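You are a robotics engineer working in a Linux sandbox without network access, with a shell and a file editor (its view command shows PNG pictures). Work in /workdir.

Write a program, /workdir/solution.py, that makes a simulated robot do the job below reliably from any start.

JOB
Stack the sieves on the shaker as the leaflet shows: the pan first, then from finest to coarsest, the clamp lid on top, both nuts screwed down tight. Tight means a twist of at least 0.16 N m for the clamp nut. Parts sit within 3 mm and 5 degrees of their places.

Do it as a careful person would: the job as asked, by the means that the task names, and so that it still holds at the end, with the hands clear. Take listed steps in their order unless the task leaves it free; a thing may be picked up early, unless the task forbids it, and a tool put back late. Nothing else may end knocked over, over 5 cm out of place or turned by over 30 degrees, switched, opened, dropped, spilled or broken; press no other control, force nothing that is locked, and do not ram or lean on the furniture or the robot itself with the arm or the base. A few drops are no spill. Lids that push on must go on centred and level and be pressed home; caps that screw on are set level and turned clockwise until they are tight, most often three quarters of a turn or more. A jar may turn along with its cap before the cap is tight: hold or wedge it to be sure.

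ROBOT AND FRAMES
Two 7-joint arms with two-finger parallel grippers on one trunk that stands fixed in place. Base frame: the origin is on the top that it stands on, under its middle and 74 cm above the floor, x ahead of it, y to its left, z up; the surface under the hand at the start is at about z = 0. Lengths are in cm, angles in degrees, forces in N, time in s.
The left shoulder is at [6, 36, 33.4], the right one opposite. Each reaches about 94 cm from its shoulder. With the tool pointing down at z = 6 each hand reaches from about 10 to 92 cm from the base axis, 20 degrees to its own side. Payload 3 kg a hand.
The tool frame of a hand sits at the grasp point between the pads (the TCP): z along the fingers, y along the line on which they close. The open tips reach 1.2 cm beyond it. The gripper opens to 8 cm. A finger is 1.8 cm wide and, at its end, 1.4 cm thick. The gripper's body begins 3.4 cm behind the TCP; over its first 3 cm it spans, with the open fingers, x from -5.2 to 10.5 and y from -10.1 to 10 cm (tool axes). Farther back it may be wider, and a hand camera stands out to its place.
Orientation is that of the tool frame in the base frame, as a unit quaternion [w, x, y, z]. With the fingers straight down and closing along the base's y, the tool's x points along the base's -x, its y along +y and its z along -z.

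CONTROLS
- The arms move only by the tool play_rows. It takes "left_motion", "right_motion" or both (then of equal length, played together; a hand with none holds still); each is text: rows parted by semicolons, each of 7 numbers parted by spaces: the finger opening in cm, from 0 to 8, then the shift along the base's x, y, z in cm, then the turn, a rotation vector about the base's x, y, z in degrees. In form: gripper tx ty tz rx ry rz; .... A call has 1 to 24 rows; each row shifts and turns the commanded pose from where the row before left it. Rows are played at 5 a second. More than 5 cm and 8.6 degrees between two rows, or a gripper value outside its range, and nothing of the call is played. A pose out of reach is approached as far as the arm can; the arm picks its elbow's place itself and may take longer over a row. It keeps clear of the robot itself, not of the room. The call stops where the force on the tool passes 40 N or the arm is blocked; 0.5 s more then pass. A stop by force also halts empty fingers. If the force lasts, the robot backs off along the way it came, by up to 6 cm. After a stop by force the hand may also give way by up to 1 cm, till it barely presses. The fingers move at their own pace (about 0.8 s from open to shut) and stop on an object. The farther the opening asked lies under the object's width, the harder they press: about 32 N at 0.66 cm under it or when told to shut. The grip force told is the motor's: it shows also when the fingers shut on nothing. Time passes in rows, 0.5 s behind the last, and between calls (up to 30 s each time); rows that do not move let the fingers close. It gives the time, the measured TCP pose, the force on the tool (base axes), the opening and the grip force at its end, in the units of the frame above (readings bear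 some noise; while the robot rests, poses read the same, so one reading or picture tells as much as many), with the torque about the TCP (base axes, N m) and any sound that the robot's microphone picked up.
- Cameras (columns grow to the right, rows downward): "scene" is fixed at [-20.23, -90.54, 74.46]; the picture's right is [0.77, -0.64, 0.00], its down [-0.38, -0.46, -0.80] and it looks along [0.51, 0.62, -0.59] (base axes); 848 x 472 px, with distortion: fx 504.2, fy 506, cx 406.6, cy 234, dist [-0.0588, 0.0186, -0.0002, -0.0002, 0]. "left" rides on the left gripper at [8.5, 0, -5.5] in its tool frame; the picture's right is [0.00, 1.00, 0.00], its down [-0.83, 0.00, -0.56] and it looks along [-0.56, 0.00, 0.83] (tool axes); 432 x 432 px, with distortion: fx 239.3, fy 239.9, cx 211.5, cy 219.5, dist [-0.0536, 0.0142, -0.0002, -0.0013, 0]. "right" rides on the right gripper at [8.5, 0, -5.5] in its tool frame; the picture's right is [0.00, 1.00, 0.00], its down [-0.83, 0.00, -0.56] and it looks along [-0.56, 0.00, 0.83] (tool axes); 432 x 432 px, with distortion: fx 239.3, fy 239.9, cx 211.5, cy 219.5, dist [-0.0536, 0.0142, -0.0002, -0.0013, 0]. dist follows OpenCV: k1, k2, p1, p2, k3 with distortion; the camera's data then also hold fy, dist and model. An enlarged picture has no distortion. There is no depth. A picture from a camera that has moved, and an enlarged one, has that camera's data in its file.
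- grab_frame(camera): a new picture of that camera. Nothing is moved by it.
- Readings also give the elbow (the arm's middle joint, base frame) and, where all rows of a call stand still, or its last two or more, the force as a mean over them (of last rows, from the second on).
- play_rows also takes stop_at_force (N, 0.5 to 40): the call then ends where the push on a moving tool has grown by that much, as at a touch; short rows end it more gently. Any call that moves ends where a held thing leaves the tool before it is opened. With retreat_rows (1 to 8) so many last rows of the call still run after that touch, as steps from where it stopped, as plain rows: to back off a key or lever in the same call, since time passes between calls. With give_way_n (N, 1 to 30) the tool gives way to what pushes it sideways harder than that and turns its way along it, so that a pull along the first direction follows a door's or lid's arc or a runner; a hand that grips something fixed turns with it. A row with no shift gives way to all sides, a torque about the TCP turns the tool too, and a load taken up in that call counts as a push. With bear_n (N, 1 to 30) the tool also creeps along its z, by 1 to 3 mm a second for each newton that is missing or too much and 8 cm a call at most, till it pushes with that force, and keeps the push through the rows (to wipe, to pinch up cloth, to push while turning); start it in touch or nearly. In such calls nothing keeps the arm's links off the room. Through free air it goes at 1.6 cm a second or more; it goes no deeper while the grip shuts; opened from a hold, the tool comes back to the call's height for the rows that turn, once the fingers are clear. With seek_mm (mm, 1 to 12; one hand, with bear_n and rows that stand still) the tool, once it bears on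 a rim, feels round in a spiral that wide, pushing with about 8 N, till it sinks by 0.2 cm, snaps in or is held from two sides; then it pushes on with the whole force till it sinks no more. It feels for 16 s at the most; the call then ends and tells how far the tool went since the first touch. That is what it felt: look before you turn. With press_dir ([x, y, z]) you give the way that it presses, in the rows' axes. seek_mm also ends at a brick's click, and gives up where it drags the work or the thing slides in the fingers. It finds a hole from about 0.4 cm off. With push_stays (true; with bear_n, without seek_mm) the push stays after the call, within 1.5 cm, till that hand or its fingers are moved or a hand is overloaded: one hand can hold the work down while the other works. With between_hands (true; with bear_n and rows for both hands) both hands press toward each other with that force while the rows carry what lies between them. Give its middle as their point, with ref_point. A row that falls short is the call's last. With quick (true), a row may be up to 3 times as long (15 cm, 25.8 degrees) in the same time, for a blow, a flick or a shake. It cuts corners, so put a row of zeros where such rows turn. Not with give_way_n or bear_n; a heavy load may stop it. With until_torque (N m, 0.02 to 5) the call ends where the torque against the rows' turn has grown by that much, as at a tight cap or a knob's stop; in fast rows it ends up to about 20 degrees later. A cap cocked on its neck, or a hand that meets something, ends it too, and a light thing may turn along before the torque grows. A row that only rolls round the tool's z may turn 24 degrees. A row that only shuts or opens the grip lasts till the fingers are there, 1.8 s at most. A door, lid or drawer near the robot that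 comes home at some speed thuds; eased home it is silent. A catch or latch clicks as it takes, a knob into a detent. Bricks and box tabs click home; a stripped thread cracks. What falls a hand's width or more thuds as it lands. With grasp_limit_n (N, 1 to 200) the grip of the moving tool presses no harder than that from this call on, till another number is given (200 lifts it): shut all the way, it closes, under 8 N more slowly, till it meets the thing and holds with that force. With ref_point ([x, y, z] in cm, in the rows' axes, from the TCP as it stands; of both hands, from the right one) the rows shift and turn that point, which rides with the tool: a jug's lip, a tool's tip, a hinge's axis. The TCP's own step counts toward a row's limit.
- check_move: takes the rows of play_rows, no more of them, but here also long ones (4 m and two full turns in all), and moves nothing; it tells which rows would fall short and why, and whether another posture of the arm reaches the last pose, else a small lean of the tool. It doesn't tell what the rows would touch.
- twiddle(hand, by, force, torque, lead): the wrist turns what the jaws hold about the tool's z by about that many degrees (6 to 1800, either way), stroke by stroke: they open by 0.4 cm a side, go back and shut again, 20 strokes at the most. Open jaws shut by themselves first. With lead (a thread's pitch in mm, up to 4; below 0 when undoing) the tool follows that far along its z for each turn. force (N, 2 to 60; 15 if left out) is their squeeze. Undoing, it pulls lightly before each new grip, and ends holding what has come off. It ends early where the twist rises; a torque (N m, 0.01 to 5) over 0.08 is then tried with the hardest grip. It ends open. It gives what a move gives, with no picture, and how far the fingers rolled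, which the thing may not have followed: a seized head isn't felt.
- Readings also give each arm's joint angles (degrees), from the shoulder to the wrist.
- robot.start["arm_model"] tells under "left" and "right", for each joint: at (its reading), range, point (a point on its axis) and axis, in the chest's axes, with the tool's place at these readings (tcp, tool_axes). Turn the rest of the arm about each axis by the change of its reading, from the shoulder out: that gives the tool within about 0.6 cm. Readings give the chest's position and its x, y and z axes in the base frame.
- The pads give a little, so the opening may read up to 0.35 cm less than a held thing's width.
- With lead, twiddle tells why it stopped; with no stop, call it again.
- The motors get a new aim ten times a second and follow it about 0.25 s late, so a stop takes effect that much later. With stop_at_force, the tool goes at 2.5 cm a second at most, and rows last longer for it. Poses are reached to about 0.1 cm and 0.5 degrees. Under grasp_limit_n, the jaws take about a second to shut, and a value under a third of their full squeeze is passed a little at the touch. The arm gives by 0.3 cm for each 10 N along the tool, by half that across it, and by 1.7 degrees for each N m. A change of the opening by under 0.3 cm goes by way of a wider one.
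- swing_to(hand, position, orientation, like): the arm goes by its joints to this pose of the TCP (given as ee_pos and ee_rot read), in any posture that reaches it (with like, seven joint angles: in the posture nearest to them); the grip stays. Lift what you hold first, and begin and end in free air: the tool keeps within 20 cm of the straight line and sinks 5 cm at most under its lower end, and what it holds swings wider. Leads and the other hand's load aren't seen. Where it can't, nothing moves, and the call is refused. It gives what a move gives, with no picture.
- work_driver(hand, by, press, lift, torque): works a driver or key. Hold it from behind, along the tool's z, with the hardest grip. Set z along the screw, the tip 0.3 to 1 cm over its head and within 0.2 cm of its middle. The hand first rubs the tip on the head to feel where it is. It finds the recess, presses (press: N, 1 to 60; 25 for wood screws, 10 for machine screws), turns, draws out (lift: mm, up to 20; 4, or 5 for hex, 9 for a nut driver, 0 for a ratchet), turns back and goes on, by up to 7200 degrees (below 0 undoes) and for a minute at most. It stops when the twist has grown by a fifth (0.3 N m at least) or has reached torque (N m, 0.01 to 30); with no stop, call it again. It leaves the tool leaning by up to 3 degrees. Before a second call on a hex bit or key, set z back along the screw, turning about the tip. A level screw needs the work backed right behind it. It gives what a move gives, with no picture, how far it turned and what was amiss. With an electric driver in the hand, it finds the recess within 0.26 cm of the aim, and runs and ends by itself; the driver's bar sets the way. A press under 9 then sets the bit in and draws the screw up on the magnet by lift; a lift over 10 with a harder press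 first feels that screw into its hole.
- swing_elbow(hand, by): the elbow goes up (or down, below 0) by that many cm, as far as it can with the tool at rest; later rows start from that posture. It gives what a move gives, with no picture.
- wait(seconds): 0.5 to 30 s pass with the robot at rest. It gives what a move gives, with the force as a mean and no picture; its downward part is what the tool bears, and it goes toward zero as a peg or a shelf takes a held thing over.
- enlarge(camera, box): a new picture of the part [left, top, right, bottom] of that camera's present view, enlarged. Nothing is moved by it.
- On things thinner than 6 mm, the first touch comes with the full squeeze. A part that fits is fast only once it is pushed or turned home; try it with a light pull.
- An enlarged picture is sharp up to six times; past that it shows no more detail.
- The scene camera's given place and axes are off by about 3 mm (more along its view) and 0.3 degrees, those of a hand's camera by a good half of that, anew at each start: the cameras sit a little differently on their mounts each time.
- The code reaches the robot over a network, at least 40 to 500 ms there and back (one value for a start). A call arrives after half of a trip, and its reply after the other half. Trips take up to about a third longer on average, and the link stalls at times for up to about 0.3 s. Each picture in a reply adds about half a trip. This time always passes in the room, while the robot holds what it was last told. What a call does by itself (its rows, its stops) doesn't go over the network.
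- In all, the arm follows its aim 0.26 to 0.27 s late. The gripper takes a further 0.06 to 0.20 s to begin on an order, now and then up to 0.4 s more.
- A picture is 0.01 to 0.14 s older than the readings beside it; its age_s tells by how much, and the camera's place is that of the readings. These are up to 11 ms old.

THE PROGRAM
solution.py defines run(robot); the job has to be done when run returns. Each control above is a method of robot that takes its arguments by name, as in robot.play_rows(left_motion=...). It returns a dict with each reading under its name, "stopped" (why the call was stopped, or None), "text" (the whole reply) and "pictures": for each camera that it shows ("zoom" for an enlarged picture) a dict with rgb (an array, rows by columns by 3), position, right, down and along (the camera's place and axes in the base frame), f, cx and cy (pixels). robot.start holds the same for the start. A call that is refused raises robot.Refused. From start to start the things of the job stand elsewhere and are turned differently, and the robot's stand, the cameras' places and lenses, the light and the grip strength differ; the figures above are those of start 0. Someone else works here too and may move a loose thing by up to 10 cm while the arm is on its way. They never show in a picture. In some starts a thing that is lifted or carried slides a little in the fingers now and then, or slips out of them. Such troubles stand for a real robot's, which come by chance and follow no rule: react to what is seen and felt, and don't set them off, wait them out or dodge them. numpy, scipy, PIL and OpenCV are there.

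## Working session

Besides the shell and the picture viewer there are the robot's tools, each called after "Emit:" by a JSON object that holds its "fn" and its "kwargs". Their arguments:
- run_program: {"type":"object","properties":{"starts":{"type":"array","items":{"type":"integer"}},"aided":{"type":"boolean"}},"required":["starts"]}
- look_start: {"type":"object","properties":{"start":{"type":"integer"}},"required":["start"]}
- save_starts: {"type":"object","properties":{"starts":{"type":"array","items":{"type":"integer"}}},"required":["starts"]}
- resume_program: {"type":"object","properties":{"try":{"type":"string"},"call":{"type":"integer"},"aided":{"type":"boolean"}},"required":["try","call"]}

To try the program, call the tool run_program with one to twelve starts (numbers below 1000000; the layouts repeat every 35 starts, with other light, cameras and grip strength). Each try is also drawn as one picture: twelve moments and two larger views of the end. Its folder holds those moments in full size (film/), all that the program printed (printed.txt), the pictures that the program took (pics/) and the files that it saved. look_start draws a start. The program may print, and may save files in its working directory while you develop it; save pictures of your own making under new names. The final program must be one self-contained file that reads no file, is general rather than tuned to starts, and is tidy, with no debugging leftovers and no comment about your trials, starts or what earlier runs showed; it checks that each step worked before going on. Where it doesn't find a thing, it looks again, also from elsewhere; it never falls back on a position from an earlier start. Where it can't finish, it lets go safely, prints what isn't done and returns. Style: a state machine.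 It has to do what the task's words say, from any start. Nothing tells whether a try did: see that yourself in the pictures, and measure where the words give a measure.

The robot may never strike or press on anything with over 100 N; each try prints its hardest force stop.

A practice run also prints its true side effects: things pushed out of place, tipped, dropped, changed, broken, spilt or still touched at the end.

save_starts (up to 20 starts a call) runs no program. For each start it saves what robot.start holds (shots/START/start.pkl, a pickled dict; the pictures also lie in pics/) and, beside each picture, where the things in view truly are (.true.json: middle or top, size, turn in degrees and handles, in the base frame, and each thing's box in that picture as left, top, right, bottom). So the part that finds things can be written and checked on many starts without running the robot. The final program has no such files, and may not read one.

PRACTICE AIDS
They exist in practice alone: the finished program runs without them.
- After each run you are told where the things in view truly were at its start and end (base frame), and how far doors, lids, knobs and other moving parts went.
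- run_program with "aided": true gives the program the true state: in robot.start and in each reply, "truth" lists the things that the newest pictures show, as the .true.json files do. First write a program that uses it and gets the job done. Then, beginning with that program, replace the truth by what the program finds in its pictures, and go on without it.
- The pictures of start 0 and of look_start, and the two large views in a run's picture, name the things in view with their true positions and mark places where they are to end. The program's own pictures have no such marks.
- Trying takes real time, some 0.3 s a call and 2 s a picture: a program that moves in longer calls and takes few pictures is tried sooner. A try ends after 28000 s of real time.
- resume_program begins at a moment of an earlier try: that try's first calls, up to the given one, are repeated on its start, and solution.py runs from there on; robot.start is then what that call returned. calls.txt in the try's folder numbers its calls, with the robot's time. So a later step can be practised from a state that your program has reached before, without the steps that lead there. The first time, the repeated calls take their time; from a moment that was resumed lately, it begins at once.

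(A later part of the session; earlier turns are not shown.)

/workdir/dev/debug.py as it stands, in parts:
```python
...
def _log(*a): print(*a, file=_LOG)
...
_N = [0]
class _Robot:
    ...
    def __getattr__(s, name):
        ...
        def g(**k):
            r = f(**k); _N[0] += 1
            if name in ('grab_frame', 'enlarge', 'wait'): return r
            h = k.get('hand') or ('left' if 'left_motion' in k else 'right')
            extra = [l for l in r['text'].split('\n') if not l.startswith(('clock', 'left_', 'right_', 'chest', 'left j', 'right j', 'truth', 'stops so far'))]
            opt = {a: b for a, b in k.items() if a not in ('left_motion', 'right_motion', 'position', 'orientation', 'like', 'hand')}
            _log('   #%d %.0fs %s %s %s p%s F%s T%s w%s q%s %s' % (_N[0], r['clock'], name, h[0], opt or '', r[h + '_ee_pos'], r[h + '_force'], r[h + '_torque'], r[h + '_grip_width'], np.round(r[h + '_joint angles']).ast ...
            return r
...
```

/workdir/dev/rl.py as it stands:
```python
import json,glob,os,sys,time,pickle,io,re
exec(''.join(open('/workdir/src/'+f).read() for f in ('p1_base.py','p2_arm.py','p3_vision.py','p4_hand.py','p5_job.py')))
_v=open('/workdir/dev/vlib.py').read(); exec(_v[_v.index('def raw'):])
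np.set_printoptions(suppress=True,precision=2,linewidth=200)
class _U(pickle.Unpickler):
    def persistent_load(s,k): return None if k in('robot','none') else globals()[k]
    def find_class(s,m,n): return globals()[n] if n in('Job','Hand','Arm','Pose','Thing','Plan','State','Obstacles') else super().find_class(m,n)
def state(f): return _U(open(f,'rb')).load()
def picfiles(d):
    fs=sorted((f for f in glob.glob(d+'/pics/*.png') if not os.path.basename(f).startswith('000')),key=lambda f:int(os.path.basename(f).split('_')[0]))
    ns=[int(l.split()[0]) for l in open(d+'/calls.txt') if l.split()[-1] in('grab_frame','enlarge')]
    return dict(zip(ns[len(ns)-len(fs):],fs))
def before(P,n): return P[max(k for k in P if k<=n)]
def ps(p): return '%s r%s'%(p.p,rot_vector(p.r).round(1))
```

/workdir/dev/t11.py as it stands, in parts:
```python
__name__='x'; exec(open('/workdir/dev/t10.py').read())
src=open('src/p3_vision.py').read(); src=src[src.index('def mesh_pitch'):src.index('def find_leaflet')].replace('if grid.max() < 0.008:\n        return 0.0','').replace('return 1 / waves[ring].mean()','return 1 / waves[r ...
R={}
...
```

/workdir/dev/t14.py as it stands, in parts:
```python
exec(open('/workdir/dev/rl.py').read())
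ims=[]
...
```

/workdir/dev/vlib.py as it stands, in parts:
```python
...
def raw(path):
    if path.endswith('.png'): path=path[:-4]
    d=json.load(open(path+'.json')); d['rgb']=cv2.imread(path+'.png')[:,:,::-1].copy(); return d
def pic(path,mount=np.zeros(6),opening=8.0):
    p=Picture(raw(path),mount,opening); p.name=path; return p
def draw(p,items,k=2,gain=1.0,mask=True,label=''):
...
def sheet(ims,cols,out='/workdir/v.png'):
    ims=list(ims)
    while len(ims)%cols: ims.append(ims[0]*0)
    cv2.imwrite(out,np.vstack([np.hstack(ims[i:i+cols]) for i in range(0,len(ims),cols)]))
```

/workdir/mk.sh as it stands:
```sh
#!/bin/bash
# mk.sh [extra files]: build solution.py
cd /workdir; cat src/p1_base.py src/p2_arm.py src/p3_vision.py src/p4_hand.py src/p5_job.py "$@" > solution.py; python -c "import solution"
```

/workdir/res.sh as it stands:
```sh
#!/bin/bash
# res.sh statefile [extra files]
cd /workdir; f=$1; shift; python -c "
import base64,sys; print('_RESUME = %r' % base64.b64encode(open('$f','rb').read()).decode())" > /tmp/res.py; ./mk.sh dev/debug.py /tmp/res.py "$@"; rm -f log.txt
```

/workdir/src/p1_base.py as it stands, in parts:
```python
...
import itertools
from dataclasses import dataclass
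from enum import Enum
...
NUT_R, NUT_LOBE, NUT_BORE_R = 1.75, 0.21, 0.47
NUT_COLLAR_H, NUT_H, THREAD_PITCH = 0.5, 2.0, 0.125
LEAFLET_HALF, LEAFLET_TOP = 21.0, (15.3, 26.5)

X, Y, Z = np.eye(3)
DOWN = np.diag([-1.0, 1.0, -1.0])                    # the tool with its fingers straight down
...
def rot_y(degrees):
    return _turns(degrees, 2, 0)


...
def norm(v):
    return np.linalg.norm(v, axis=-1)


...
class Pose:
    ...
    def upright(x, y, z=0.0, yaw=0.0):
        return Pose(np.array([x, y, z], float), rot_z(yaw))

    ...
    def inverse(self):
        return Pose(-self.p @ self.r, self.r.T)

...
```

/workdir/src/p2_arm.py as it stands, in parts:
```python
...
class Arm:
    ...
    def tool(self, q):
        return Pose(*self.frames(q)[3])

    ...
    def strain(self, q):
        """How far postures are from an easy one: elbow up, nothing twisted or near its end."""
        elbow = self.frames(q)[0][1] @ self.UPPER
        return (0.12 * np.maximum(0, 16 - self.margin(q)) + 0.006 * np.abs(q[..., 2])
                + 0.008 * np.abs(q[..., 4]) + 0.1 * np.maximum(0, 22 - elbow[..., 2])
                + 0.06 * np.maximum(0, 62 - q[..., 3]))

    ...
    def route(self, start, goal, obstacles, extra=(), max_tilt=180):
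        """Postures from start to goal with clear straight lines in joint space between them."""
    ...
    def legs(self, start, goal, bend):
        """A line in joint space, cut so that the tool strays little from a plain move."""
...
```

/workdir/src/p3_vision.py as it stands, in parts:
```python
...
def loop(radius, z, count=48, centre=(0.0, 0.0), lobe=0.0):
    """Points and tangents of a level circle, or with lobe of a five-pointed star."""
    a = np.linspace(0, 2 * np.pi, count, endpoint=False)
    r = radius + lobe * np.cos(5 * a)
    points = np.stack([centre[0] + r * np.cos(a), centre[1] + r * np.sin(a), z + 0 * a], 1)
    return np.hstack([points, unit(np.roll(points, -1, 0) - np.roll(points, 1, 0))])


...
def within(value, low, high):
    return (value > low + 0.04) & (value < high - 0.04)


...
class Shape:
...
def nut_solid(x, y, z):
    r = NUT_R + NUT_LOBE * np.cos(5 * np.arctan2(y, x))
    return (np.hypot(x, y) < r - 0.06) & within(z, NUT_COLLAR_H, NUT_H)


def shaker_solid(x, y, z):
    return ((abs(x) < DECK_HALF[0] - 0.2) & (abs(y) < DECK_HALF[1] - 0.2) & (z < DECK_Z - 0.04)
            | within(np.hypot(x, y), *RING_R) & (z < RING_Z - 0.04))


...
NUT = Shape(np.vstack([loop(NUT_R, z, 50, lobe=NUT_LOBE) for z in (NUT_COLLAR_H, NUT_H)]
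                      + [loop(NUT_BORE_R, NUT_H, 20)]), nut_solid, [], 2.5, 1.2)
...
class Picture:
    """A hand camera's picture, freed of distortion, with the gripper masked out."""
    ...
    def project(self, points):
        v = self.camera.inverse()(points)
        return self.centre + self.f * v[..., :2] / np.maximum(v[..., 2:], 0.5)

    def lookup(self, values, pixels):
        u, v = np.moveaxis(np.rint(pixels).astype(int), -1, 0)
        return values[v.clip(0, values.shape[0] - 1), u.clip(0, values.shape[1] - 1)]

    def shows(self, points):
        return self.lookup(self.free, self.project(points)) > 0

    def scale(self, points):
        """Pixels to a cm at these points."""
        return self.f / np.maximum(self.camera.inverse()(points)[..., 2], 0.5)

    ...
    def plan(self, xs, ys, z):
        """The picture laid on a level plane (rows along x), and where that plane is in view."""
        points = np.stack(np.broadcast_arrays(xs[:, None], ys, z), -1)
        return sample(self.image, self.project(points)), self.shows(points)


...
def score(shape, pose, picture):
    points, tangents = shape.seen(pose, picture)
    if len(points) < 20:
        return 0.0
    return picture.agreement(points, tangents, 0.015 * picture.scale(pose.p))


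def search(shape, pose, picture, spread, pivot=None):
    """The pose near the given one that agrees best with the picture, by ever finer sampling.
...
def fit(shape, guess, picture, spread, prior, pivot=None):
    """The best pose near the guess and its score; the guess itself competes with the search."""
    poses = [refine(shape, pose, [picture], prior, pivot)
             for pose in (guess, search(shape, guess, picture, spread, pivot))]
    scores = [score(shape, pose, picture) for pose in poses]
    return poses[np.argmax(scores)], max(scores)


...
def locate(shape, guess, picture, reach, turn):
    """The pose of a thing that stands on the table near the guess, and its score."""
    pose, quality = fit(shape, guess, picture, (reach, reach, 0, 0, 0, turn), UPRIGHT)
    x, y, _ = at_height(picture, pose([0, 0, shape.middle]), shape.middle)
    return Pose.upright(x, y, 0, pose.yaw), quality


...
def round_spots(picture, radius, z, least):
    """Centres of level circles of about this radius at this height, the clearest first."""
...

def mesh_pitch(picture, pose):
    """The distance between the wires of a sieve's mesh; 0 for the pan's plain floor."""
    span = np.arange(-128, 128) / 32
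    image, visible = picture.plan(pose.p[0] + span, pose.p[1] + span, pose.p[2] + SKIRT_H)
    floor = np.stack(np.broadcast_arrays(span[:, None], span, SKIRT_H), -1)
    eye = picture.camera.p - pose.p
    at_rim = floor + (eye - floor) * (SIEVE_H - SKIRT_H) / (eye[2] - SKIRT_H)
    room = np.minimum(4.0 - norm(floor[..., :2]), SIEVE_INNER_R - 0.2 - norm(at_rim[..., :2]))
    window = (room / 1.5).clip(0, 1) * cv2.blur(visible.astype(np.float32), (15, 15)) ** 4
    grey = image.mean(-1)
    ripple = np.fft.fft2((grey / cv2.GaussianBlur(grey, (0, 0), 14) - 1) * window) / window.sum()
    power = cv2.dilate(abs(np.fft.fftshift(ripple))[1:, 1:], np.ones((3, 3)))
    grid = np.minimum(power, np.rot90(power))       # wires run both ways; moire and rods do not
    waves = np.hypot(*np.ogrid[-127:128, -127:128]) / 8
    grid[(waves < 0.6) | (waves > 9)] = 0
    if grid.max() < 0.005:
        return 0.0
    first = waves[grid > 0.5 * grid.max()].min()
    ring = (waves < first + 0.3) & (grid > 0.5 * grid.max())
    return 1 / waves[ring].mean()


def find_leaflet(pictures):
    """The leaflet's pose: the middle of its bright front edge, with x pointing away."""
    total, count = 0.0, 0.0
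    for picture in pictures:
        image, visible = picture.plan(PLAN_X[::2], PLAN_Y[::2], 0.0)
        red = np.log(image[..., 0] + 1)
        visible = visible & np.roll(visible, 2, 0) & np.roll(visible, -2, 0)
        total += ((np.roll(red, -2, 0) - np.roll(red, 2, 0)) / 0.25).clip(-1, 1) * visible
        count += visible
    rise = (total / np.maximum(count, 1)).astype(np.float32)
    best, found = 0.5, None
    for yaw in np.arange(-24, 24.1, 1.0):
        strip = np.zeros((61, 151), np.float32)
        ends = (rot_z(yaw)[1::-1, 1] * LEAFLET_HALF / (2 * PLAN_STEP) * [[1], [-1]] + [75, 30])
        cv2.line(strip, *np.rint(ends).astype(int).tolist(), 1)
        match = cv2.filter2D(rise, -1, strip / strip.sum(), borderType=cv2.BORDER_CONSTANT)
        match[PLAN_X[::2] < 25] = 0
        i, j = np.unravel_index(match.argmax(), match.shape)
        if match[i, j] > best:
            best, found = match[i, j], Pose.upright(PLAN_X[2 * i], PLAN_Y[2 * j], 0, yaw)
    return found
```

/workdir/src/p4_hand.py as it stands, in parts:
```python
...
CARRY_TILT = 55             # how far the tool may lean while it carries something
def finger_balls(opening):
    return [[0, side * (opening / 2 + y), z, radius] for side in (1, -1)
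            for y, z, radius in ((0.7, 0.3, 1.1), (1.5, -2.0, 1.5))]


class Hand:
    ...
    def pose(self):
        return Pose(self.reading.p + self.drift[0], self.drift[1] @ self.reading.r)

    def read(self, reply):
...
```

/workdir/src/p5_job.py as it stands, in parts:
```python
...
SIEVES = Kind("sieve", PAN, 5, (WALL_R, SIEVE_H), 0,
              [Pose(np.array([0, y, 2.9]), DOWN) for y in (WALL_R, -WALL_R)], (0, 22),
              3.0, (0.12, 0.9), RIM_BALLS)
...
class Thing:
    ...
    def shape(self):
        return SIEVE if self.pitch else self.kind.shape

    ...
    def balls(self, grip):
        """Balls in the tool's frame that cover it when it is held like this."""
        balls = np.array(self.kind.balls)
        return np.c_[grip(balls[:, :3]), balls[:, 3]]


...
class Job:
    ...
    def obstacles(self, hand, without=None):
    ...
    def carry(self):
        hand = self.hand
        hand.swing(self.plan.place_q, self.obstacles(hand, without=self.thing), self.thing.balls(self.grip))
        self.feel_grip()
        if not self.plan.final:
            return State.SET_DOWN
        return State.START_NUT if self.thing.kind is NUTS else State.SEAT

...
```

```bash
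cd /workdir && cat > dev/mesh.py <<'E'
exec(open('/workdir/dev/rl.py').read())
import inspect as I
src=open('/workdir/src/p3_vision.py').read(); f=src[src.index('def mesh_pitch'):src.index('def find_leaflet')]
exec(f[:f.index('    if grid.max() <')].replace('mesh_pitch','mesh_grid')+'    return grid,waves\n')
rows=[]
for d in sorted(sum((glob.glob(a) for a in sys.argv[1:]),[])):
    P=picfiles(d)
    for f in sorted(glob.glob(d+'/st_*_inspect.pkl')):
        n=int(f.split('_')[-2])
        nxt=sorted(g for g in glob.glob(d+'/st_*.pkl') if int(g.split('_')[-2])>n)
        if not nxt: continue
        job,_,m=state(nxt[0])
        for k in P:
            if n<k<=m and 'zoom' in P[k]:
                raw_=raw(P[k]); 
                h=min(job.hands.values(),key=lambda h:0 if h.name in before(P,k-1) else 1)
                p=Picture(raw_,h.mount,8)
                ts=[t for t in job.loose if t.kind is SIEVES]
                t=min(ts,key=lambda t:norm(p.project(t.pose.p+Z)-np.array(p.image.shape[1::-1])/2))
                g,w=mesh_grid(p,t.pose)
                bands=[g[(w>a)&(w<=b)].max() for a,b in ((.6,.8),(.8,1.15),(1.15,1.6),(1.6,2.1),(2.1,3.0),(3.0,3.8),(3.8,5.8),(5.8,6.7),(6.7,9))]
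                rows.append((t.pitch,os.path.basename(d),k,np.array(bands)))
pickle.dump(rows,open('/tmp/mesh.pkl','wb'))
for lo,hi,b in ((-1,.1,None),(.1,.2,7),(.2,.4,5),(.4,.7,3),(.7,2,1)):
    R=[r for r in rows if lo<r[0]<hi]; B=np.array([r[3] for r in R]); M=B.max(1)
    print(lo,len(R),'max range',M.min().round(4),M.max().round(4))
    if b is not None:
        print('  fund/max',np.sort(B[:,b]/M)[:6],' lower/max',np.sort(B[:,:b].max(1)/M)[-6:])
        for r in R:
            if r[3][:b].max()>.3*r[3].max(): print('   ',r[:3],(r[3]/r[3].max()))
E
python dev/mesh.py 'runs/02[89]_*'
```

```text
Traceback (most recent call last):
  File "/workdir/dev/mesh.py", line 10, in <module>
    nxt=sorted(g for g in glob.glob(d+'/st_*.pkl') if int(g.split('_')[-2])>n)
  File "/workdir/dev/mesh.py", line 10, in <genexpr>
    nxt=sorted(g for g in glob.glob(d+'/st_*.pkl') if int(g.split('_')[-2])>n)
                                                      ~~~^^^^^^^^^^^^^^^^^^
ValueError: invalid literal for int() with base 10: 'start'
```

```bash
cd /workdir && sed -i "s/int(f.split('_')\[-2\])/int(os.path.basename(f)[3:7])/; s/int(g.split('_')\[-2\])/int(os.path.basename(g)[3:7])/" dev/mesh.py && python dev/mesh.py 'runs/02[89]_*'
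```

```text
Traceback (most recent call last):
  File "/workdir/dev/mesh.py", line 19, in <module>
    t=min(ts,key=lambda t:norm(p.project(t.pose.p+Z)-np.array(p.image.shape[1::-1])/2))
ValueError: min() iterable argument is empty
```

```bash
cd /workdir && sed -i "s/^                t=min(ts/                if not ts: continue\n                t=min(ts/" dev/mesh.py && python dev/mesh.py 'runs/02[89]_*'
```

```text
-1 20 max range 0.0001 0.0032
0.1 19 max range 0.0366 0.0611
  fund/max [1. 1. 1. 1. 1. 1.]  lower/max [0.05 0.05 0.06 0.06 0.08 0.09]
0.2 26 max range 0.0323 0.0827
  fund/max [0.56 0.64 0.69 0.71 0.79 0.8 ]  lower/max [0.11 0.11 0.13 0.14 0.2  0.46]
    (np.float64(0.27590125296547985), '029_start17', 329) [0.03 0.02 0.4  0.46 0.15 0.95 0.95 0.12 1.  ]
0.4 23 max range 0.0212 0.0665
  fund/max [0.6  0.69 0.71 0.78 0.79 0.83]  lower/max [0.44 0.5  0.53 0.6  0.62 1.  ]
    (np.float64(0.5636391425681684), '028_start1', 99) [0.03 0.03 1.   1.   0.54 0.68 0.68 0.09 0.42]
    (np.float64(0.5652800665583686), '028_start11', 97) [0.04 0.03 0.41 1.   0.24 0.62 0.62 0.17 0.42]
    (np.float64(0.5652800665583686), '028_start11', 208) [0.04 0.03 0.32 1.   0.2  0.81 0.81 0.17 0.4 ]
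    (np.float64(0.5652800665583686), '028_start11', 439) [0.05 0.03 0.34 1.   0.22 0.82 0.82 0.16 0.41]
    (np.float64(0.5517765264437363), '029_start14', 101) [0.03 0.03 0.38 1.   0.27 0.71 0.66 0.11 0.6 ]
    (np.float64(0.5358937577989651), '029_start15', 114) [0.44 0.44 0.44 1.   1.   0.83 0.87 0.82 0.78]
    (np.float64(0.5755530092453863), '029_start16', 101) [0.03 0.03 0.62 0.87 0.22 1.   1.   0.16 0.75]
    (np.float64(0.5797278313470733), '029_start17', 98) [0.03 0.03 0.6  0.71 0.23 1.   1.   0.11 0.45]
    (np.float64(0.5797278313470733), '029_start17', 271) [0.03 0.03 0.5  0.79 0.2  0.78 0.91 0.11 1.  ]
    (np.float64(0.5797278313470733), '029_start17', 369) [0.02 0.02 0.53 0.69 0.16 0.91 0.91 0.12 1.  ]
    (np.float64(0.5517765264437363), '029_start24', 99) [0.02 0.02 0.41 1.   0.2  0.88 0.95 0.13 0.97]
    (np.float64(0.5590338258249453), '029_start25', 113) [0.02 0.02 0.32 1.   0.28 0.51 0.66 0.11 0.62]
    (np.float64(0.5604382011813868), '029_start27', 104) [0.02 0.02 0.38 1.   0.29 0.71 0.71 0.12 0.41]
0.7 25 max range 0.0216 0.0411
  fund/max [0.58 0.74 0.78 0.88 0.92 0.93]  lower/max [0.64 0.7  0.78 0.81 0.94 1.  ]
    (np.float64(0.988434421556632), '028_start1', 111) [0.37 1.   0.7  0.74 0.85 0.88 0.92 0.49 0.48]
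    (np.float64(0.9871861009747167), '028_start11', 111) [0.45 1.   1.   0.63 0.63 0.57 0.63 0.63 0.58]
    (np.float64(0.9871861009747167), '028_start11', 154) [0.49 1.   1.   0.71 0.71 0.61 0.62 0.62 0.58]
    (np.float64(1.1238241190954372), '028_start11', 192) [0.5  1.   1.   0.85 0.85 0.65 0.69 0.69 0.67]
    (np.float64(0.9871861009747167), '028_start11', 395) [0.49 1.   1.   0.74 0.74 0.61 0.65 0.65 0.61]
    (np.float64(0.9871861009747167), '028_start11', 427) [0.5  1.   1.   0.84 0.84 0.63 0.7  0.7  0.67]
    (np.float64(1.0470547382733377), '028_start7', 117) [0.81 0.96 0.96 1.   1.   0.36 0.4  0.38 0.28]
    (np.float64(0.988434421556632), '029_start14', 114) [0.34 0.92 0.92 0.43 0.84 0.84 1.   1.   0.97]
    (np.float64(0.9871861009747167), '029_start14', 160) [0.39 0.58 0.58 0.83 1.   1.   0.84 0.84 0.76]
    (np.float64(1.0414012594940758), '029_start15', 147) [0.39 1.   1.   0.68 0.68 0.61 0.4  0.28 0.32]
    (np.float64(1.0668050393922626), '029_start16', 115) [0.94 0.94 0.77 0.78 1.   1.   1.   0.99 0.95]
    (np.float64(1.0470547382733375), '029_start17', 114) [0.7  0.93 0.93 1.   1.   0.87 0.92 0.68 0.58]
    (np.float64(1.0470547382733375), '029_start17', 259) [0.6  1.   1.   0.84 0.84 0.47 0.89 0.89 0.94]
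    (np.float64(1.0470547382733375), '029_start17', 319) [0.58 0.94 0.94 0.81 0.81 0.6  1.   0.95 0.97]
    (np.float64(1.0470547382733375), '029_start17', 358) [0.59 1.   1.   0.85 0.85 0.5  0.95 0.93 0.96]
    (np.float64(1.1151585638300545), '029_start20', 112) [0.61 0.97 0.97 0.59 0.82 0.82 1.   1.   0.76]
    (np.float64(1.1151585638300545), '029_start21', 109) [0.64 0.93 0.93 0.93 0.88 0.88 1.   1.   0.83]
    (np.float64(0.988434421556632), '029_start22', 118) [0.35 1.   0.92 0.76 0.76 0.85 0.85 0.64 0.54]
    (np.float64(0.988434421556632), '029_start22', 158) [0.43 0.99 0.65 1.   1.   0.82 0.74 0.67 0.58]
    (np.float64(1.0668050393922626), '029_start24', 117) [0.78 0.78 0.71 0.42 0.66 0.69 1.   1.   0.73]
    (np.float64(0.9871861009747167), '029_start25', 128) [0.48 1.   1.   0.79 0.79 0.72 0.72 0.65 0.56]
    (np.float64(0.988434421556632), '029_start26', 121) [0.33 1.   0.5  0.45 0.63 0.63 0.87 0.87 0.91]
    (np.float64(1.0668050393922626), '029_start27', 118) [1.   1.   0.88 0.88 1.   1.   0.96 0.96 0.84]
    (np.float64(0.988434421556632), '029_start28', 120) [0.36 0.74 0.74 1.   1.   0.65 0.57 0.57 0.5 ]
    (np.float64(0.988434421556632), '029_start28', 329) [0.32 0.88 0.86 1.   1.   0.93 0.57 0.57 0.48]
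```

```bash
cd /workdir && for r in runs/02[789]_*; do awk -v r=$(basename $r) '/^[A-Z_]+ begins/{s=$1} s!="RECOVER"&&/stop_at_force.: 15/{print r, s, $1, $7,$8,$9, $(NF-6),$(NF-5),$(NF-4),$(NF-3),$(NF-2),$(NF-1),$NF}' $r/log.txt; done | cut -c1-150 | head -30; grep -h "plan " runs/02[89]_*/log.txt | python3 -c "
import sys,re,collections
c=collections.Counter()
for l in sys.stdin:
    m=re.findall(r'\[([^\]]*)\]',l); q=[float(x) for x in m[3].split()]; g=float(m[0].split()[0])
    c[(l.split()[1] if l.split()[1]!='pan' else 'sieve','flip' if abs(q[4])>90 else 'plain','lean' if abs(g)>.1 else 'vert')]+=1
print(c)"; sed -n 190,194p runs/029_start25/calls.txt
```

```text
028_start11 APPROACH #485 p[60.69, 33.93, 74.84] q[32, -14, -14, 90, -48, 73, 16]
029_start21 CARRY #162 p[43.37, 53.3, 15.95] q[-122, 15, 104, 167, 38, -17, 73]
029_start25 CARRY #192 p[43.32, 49.78, 16.17] q[41, -3, -78, 153, -112, -8, 41]
029_start25 CARRY #193 p[53.54, 38.67, 21.67] q[75, 25, -86, 131, -135, -22, 87]
029_start25 CARRY #194 p[52.31, 28.5, 24.66] short by 1.4 cm and 2.0 degrees)']
Counter({('nut', 'plain', 'vert'): 55, ('sieve', 'plain', 'vert'): 54, ('sieve', 'flip', 'vert'): 16, ('lid', 'plain', 'vert'): 12, ('sieve', 'plain', 'lean'): 9, ('nut', 'plain', 'lean'): 5, ('lid', 'plain', 'lean'): 4, ('nut', 'flip', 'lean'): 2})
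190 234.7 s grab_frame
191 236.1 s swing_to
192 244.3 s play_rows
193 251.5 s play_rows
194 256.3 s play_rows
```

```bash
cd /workdir && python - <<'E'
s=open('dev/debug.py').read()
s=s.replace("            r = f(**k); _N[0] += 1\n","""            try: r = f(**k)
            except s.Refused as e: _log('   refused', name, np.round(k.get('position', 0), 1), np.round(k.get('like', 0)), str(e)[:300]); raise
            _N[0] += 1
""")
open('dev/debug.py','w').write(s)
E
cat > /tmp/x.py <<'E'
def _resumed(job, state):
    try: job.carry()
    except Trouble as e: print(e)
E
./res.sh runs/029_start25/st_0190_carry.pkl /tmp/x.py
```

```text
(no output)
```

Emit:
{"fn": "resume_program", "kwargs": {"try": "029_start25", "call": 190}}

```text
start 25: the program ran to its end; ended at 253 s after 7 calls; force stops 0; side effects: sieve is still touched; picture: runs/030_start25/film.png
truly, at the start (base frame, cm): sieve pan middle [14.7, -20.4, 1.9], turned 5.0 degrees; finest sieve middle [18.5, 49.8, 1.9], turned -61.0 degrees; fine sieve middle [35.7, -19.2, 1.9], turned -95.0 degrees; coarse sieve middle [23.0, 28.2, 1.9], turned 152.0 degrees; coarsest sieve middle [28.2, -34.6, 1.9], turned 173.0 degrees; clamp lid middle [41.3, 45.0, 2.1], turned 104.0 degrees; clamp nut middle [50.6, -24.0, 1.0], turned -144.0 degrees; clamp nut middle [7.1, -4.7, 1.0], turned -177.0 degrees; leaflet middle [60.0, 2.3, 13.3], turned -92.0 degrees
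truly, at the end (base frame, cm): sieve pan middle [29.9, 5.0, 7.2], turned -76.0 degrees; finest sieve middle [48.5, 26.3, 21.7], turned -105.0 degrees; fine sieve middle [35.7, -19.2, 1.9], turned -95.0 degrees; coarse sieve middle [23.0, 28.2, 1.9], turned 152.0 degrees; coarsest sieve middle [28.2, -34.6, 1.9], turned 173.0 degrees; clamp lid middle [41.3, 45.0, 2.1], turned 104.0 degrees; clamp nut middle [50.6, -24.0, 1.0], turned -144.0 degrees; clamp nut middle [7.1, -4.7, 1.0], turned -177.0 degrees; leaflet middle [60.0, 2.3, 13.3], turned -92.0 degrees
the left hand did not get through: it fell short
```

```bash
cd /workdir && cut -c1-420 runs/030_start25/log.txt | grep -v err
```

```text
CARRY begins after call 190
   #191 233s swing_to l  p[24.68, 52.33, 13.67] F[-0.2, -0.5, -0.8] T[0.08, -0.01, -0.04] w0.44 q[28, 1, -93, 158, -142, -27, 65] 
   refused swing_to [43.4 49.7 16.3] [  32.   -4.  -69.  155. -106.   -7.   35.] it found no way there; nothing moved
   #192 241s play_rows l {'stop_at_force': 15} p[43.38, 49.73, 16.06] F[1.0, 0.5, -1.5] T[0.06, -0.01, 0.0] w0.44 q[46, -4, -83, 153, -112, -7, 41] 
   refused swing_to [53.6 38.6 21.8] [ 36.  -8. -45. 151. -70.  14.   6.] it found no way there; nothing moved
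   #193 248s play_rows l {'stop_at_force': 15} p[53.62, 38.75, 21.78] F[1.0, -0.2, -2.7] T[0.06, -0.01, 0.01] w0.44 q[74, 26, -86, 130, -136, -22, 87] 
   refused swing_to [51.4 21.7 26.5] [ 41. -13. -21. 147. -35.  34. -24.] it found no way there; nothing moved
   #194 253s play_rows l {'stop_at_force': 15} p[52.15, 28.28, 24.84] F[-0.3, -0.8, -1.3] T[0.01, -0.03, 0.01] w0.44 q[83, 23, -76, 121, -165, -33, 118] ['left hand out of reach, approached as far as the arm can: row 6 (row 6: joint 5, 6, 7 at its end (1 is at the shoulder); short by 1.2 cm and 2.0 degrees)']
  !! carry Trouble('the left hand did not get through: it fell short')
```

```bash
cd /workdir && cat > /tmp/x.py <<'E'
def _resumed(job, state):
    h=job.hand
    path=h.arm.route(h.q,job.plan.place_q,job.obstacles(h,job.thing),[*finger_balls(0.4),*job.thing.balls(job.grip)],CARRY_TILT)
    _log(path.round())
    for a,b in zip(path,path[1:]):
        for q in h.arm.legs(a,b,2.5):
            pose=h.arm.tool(q); x,y,z,w=Rotation.from_matrix(pose.r).as_quat()
            try: h.read(job.robot.swing_to(hand=h.name,position=pose.p.tolist(),orientation=[w,x,y,z],like=q.tolist()))
            except job.robot.Refused: pass
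E
./res.sh runs/029_start25/st_0190_carry.pkl /tmp/x.py
```

```text
(no output)
```

Emit:
{"fn": "resume_program", "kwargs": {"try": "029_start25", "call": 190}}

```text
start 25: the program ran to its end; ended at 233 s after 5 calls; force stops 0; side effects: sieve is still touched; picture: runs/031_start25/film.png
truly, at the start (base frame, cm): sieve pan middle [14.7, -20.4, 1.9], turned 5.0 degrees; finest sieve middle [18.5, 49.8, 1.9], turned -61.0 degrees; fine sieve middle [35.7, -19.2, 1.9], turned -95.0 degrees; coarse sieve middle [23.0, 28.2, 1.9], turned 152.0 degrees; coarsest sieve middle [28.2, -34.6, 1.9], turned 173.0 degrees; clamp lid middle [41.3, 45.0, 2.1], turned 104.0 degrees; clamp nut middle [50.6, -24.0, 1.0], turned -144.0 degrees; clamp nut middle [7.1, -4.7, 1.0], turned -177.0 degrees; leaflet middle [60.0, 2.3, 13.3], turned -92.0 degrees
truly, at the end (base frame, cm): sieve pan middle [29.9, 5.0, 7.2], turned -76.0 degrees; finest sieve middle [23.6, 47.3, 12.9], turned -61.0 degrees; fine sieve middle [35.7, -19.2, 1.9], turned -95.0 degrees; coarse sieve middle [23.0, 28.2, 1.9], turned 152.0 degrees; coarsest sieve middle [28.2, -34.6, 1.9], turned 173.0 degrees; clamp lid middle [41.3, 45.0, 2.1], turned 104.0 degrees; clamp nut middle [50.6, -24.0, 1.0], turned -144.0 degrees; clamp nut middle [7.1, -4.7, 1.0], turned -177.0 degrees
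```

```bash
cd /workdir && cut -c1-220 runs/031_start25/log.txt | grep -v err
```

```text
[[  27.   16.  -93.  159. -142.  -27.   64.]
 [  27.    1.  -93.  159. -142.  -27.   64.]
 [  45.  -18.    2.  143.    1.   55.  -53.]]
   #191 233s swing_to l  p[24.66, 52.32, 13.66] F[-0.5, 0.0, -0.8] T[0.05, -0.02, -0.02] w0.46 q[25, 1, -91, 159, -142, -27, 64] 
   refused swing_to [43.4 49.7 16.3] [  32.   -4.  -69.  155. -106.   -7.   35.] it found no way there; nothing moved
   refused swing_to [53.6 38.6 21.8] [ 36.  -8. -45. 151. -70.  14.   6.] it found no way there; nothing moved
   refused swing_to [51.4 21.7 26.5] [ 41. -13. -21. 147. -35.  34. -24.] it found no way there; nothing moved
   refused swing_to [35.   4.1 29.8] [ 45. -18.   2. 143.   1.  55. -53.] it found no way there; nothing moved
```

```bash
cd /workdir && cp -r src /tmp/src_029 && python - <<'E'
import re
def sub(f,a,b,n=1):
    s=open(f).read(); assert s.count(a)>=1,(f,a); open(f,'w').write(s.replace(a,b) if n==0 else s.replace(a,b,n))
B,A,V,H,J=['src/'+f for f in ('p1_base.py','p2_arm.py','p3_vision.py','p4_hand.py','p5_job.py')]
sub(B,"from dataclasses import dataclass","from dataclasses import dataclass, replace")
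sub(B,"NUT_COLLAR_H, NUT_H, THREAD_PITCH = 0.5, 2.0, 0.125\n","NUT_COLLAR_R, NUT_COLLAR_H, NUT_H = 1.0, 0.5, 2.0\nNUT_SIDE_R, THREAD_PITCH = 1.7, 0.125                # on its side, a nut stands on two lobes\n")
sub(B,"LEAFLET_HALF, LEAFLET_TOP = 21.0, (15.3, 26.5)\n","LEAFLET_HALF, LEAFLET_TOP = 21.0, (15.3, 26.5)\nBRACKET_X, BRACKET_SIZE = -2.0, (9.7, 2.7, 9.0)      # the plate that carries the robot's mast\n")
sub(A,"""                + 0.06 * np.maximum(0, 62 - q[..., 3]))""","""                + 0.06 * np.maximum(0, 62 - q[..., 3]) + 0.04 * np.maximum(0, 5 - q[..., 5]))""")
sub(V,"""def shaker_solid""","""def toppled_nut(lie):
    \"\"\"The shape of a nut that lies like this, with its collar showing.\"\"\"
    points, tangents = np.hsplit(np.vstack([NUT.edges, loop(NUT_COLLAR_R, 0, 36), loop(NUT_BORE_R, 0, 20)]), 2)

    def solid(*point):
        x, y, z = np.moveaxis(lie.inverse()(np.stack(point, -1)), -1, 0)
        return nut_solid(x, y, z) | (np.hypot(x, y) < NUT_COLLAR_R - 0.04) & within(z, 0, NUT_H)

    return Shape(np.hstack([lie(points), tangents @ lie.r.T]), solid, [], 2.8, lie([0, 0, NUT.middle])[2])


def shaker_solid""")
sub(V,"""    def shows(self, points):
        return self.lookup(self.free, self.project(points)) > 0
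""","""    def shows(self, points):
        ray, eye = points - self.camera.p, self.camera.p
        share = (BRACKET_SIZE[2] - eye[2]) / np.minimum(ray[..., 2:], -1e-6)
        behind = (abs(eye[:2] + share * ray[..., :2] - [BRACKET_X, 0]) < BRACKET_SIZE[:2]).all(-1)
        return (self.lookup(self.free, self.project(points)) > 0) & ~(behind & (share[..., 0] < 1))
""")
sub(V,"""    \"\"\"The best pose near the guess and its score; the guess itself competes with the search.\"\"\"
""","""    \"\"\"The pose near the guess and its score.  A search has to do clearly better than the guess.\"\"\"
""")
sub(V,"""    return poses[np.argmax(scores)], max(scores)""","""    best = int(scores[1] > scores[0] + 0.1)
    return poses[best], scores[best]""")
sub(V,"grid.max() < 0.005","grid.max() < 0.008")
sub(V,"0.5 * grid.max()","0.3 * grid.max()",0)
E
cat > /tmp/t.py <<'E'
exec(open('/workdir/dev/rl.py').read())
d='runs/029_start28'; P=picfiles(d)
job,_,_=state(d+'/st_0608_recover.pkl')
c=np.array([33.3,-32.1,1.7]); out=[]
SIDE=toppled_nut(Pose(np.array([1.25,0,NUT_SIDE_R]),rot_y(-90))); INV=toppled_nut(Pose(NUT_H*Z,rot_y(180)))
for k in P:
    if k<515 or k>900: continue
    h=job.hands['left' if 'left' in before({a:b for a,b in P.items() if 'zoom' not in b},k) else 'right']
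    p=pic(P[k],h.mount)
    if not p.shows(c[None])[0]: continue
    s=p.scale(c); u=p.project(c); r=int(2.5*s)
    if min(u)<r or max(u)>p.image.shape[0]-r: continue
    txt=''
    if 'zoom' not in P[k]:
        sp=round_spots(p,NUT_R,NUT_H,0.15); dd=norm(sp[:,:2]-c[:2]) if len(sp) else np.array([99]); txt='spot %d/%d off %.1f'%(dd.argmin(),len(sp),dd.min())
    res=[]
    for sh,per in ((NUT,72),(SIDE,360),(INV,72)):
        g=search(sh,Pose.upright(33.3,-32.1),p,(0.8,0.8,0,0,0,per/2)); q0=score(sh,g,p)
        g,q=locate(sh,g,p,0.4,per/30); res.append((g,q0,q))
    print(k,'%.0f'%s,txt,' | '.join('%.2f %.2f'%x[1:] for x in res),res[1][0].p[:2],'%.0f'%res[1][0].yaw)
    if s>25: out.append(cv2.resize(draw(p,[(SIDE,res[1][0])],k=2,gain=1.8,mask=False),(330,330)))
sheet(out[:8],4)
E
python /tmp/t.py
```

```text
532 5 spot 0/12 off 0.3 0.55 0.41 | 0.48 0.44 | 0.46 0.39 [ 33.36 -32.32] 65
533 27  0.33 0.27 | 0.73 0.65 | 0.30 0.29 [ 33.42 -32.33] 65
537 5 spot 0/12 off 1.7 0.40 0.24 | 0.67 0.54 | 0.55 0.39 [ 34.45 -33.01] -114
538 27  0.37 0.33 | 0.66 0.61 | 0.36 0.30 [ 34.32 -32.84] -117
541 7 spot 0/12 off 0.9 0.47 0.43 | 0.59 0.49 | 0.49 0.44 [ 33.56 -32.53] 62
545 6 spot 0/12 off 1.3 0.46 0.39 | 0.70 0.67 | 0.51 0.48 [ 33.39 -32.39] 62
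549 6 spot 0/12 off 2.2 0.38 0.33 | 0.47 0.40 | 0.32 0.38 [ 33.84 -32.38] 61
553 8 spot 1/12 off 0.6 0.39 0.27 | 0.31 0.29 | 0.36 0.32 [ 33.72 -33.2 ] 52
614 5 spot 3/12 off 1.1 0.52 0.47 | 0.54 0.50 | 0.43 0.36 [ 33.09 -32.5 ] 61
623 5 spot 1/12 off 0.2 0.49 0.38 | 0.42 0.38 | 0.52 0.48 [ 33.34 -32.35] 69
626 5 spot 0/12 off 1.7 0.41 0.24 | 0.69 0.67 | 0.50 0.35 [ 33.86 -32.87] -122
627 27  0.34 0.32 | 0.64 0.61 | 0.36 0.35 [ 33.58 -32.44] -118
634 6 spot 0/12 off 1.1 0.45 0.37 | 0.63 0.61 | 0.46 0.39 [ 33.4  -32.33] 63
652 6 spot 0/12 off 1.5 0.49 0.46 | 0.75 0.70 | 0.43 0.42 [ 33.41 -32.24] 61
656 7 spot 0/12 off 0.8 0.45 0.38 | 0.55 0.44 | 0.50 0.44 [ 33.74 -32.6 ] 62
664 7 spot 0/12 off 0.3 0.41 0.36 | 0.32 0.30 | 0.37 0.35 [ 33.1  -32.02] -22
692 7 spot 0/12 off 1.5 0.35 0.29 | 0.50 0.44 | 0.37 0.33 [ 33.4  -32.69] -126
720 5 spot 0/12 off 0.8 0.50 0.46 | 0.57 0.54 | 0.46 0.43 [ 33.08 -32.53] 60
721 25  0.37 0.33 | 0.74 0.64 | 0.35 0.34 [ 33.21 -32.4 ] 63
730 5 spot 0/12 off 0.2 0.53 0.46 | 0.43 0.38 | 0.49 0.47 [ 33.36 -32.37] 64
731 27  0.35 0.30 | 0.69 0.63 | 0.30 0.28 [ 33.4  -32.34] 65
734 5 spot 0/12 off 1.7 0.41 0.27 | 0.73 0.71 | 0.52 0.35 [ 33.87 -32.88] -124
735 27  0.33 0.30 | 0.70 0.69 | 0.36 0.34 [ 33.97 -32.64] -120
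742 6 spot 0/12 off 1.1 0.49 0.44 | 0.71 0.67 | 0.49 0.45 [ 33.4  -32.35] 62
749 8 spot 0/12 off 1.0 0.40 0.38 | 0.33 0.32 | 0.36 0.30 [ 32.24 -31.68] 52
760 37  0.37 0.34 | 0.55 0.53 | 0.33 0.30 [ 33.32 -32.24] 63
763 7 spot 0/12 off 1.9 0.51 0.42 | 0.45 0.39 | 0.40 0.38 [ 33.45 -32.34] 62
764 40  0.28 0.27 | 0.62 0.60 | 0.27 0.25 [ 33.44 -32.32] 62
772 8 spot 0/12 off 0.6 0.42 0.34 | 0.41 0.36 | 0.34 0.29 [ 33.86 -33.26] 56
798 7 spot 0/12 off 1.1 0.37 0.27 | 0.39 0.35 | 0.35 0.25 [ 32.68 -32.11] 178
830 5 spot 0/12 off 0.3 0.53 0.45 | 0.50 0.48 | 0.45 0.44 [ 33.34 -32.34] 62
831 26  0.31 0.29 | 0.73 0.65 | 0.30 0.29 [ 33.41 -32.36] 65
835 5 spot 1/12 off 1.7 0.36 0.13 | 0.50 0.46 | 0.51 0.34 [ 34.23 -32.6 ] -133
836 27  0.35 0.32 | 0.61 0.56 | 0.35 0.33 [ 34.35 -32.86] -117
843 6 spot 0/12 off 1.0 0.42 0.38 | 0.62 0.60 | 0.42 0.39 [ 33.37 -32.38] 62
861 39  0.38 0.35 | 0.60 0.58 | 0.38 0.36 [ 33.29 -32.25] 63
865 7 spot 0/12 off 0.8 0.48 0.46 | 0.56 0.46 | 0.47 0.44 [ 33.66 -32.62] 61
873 7 spot 0/12 off 0.7 0.41 0.37 | 0.37 0.30 | 0.38 0.33 [ 33.75 -32.78] -32
883 6 spot 0/12 off 2.2 0.37 0.35 | 0.31 0.32 | 0.36 0.32 [ 33.23 -31.84] 126
897 8 spot 0/12 off 1.7 0.40 0.36 | 0.56 0.46 | 0.36 0.34 [ 33.58 -32.71] -128
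```

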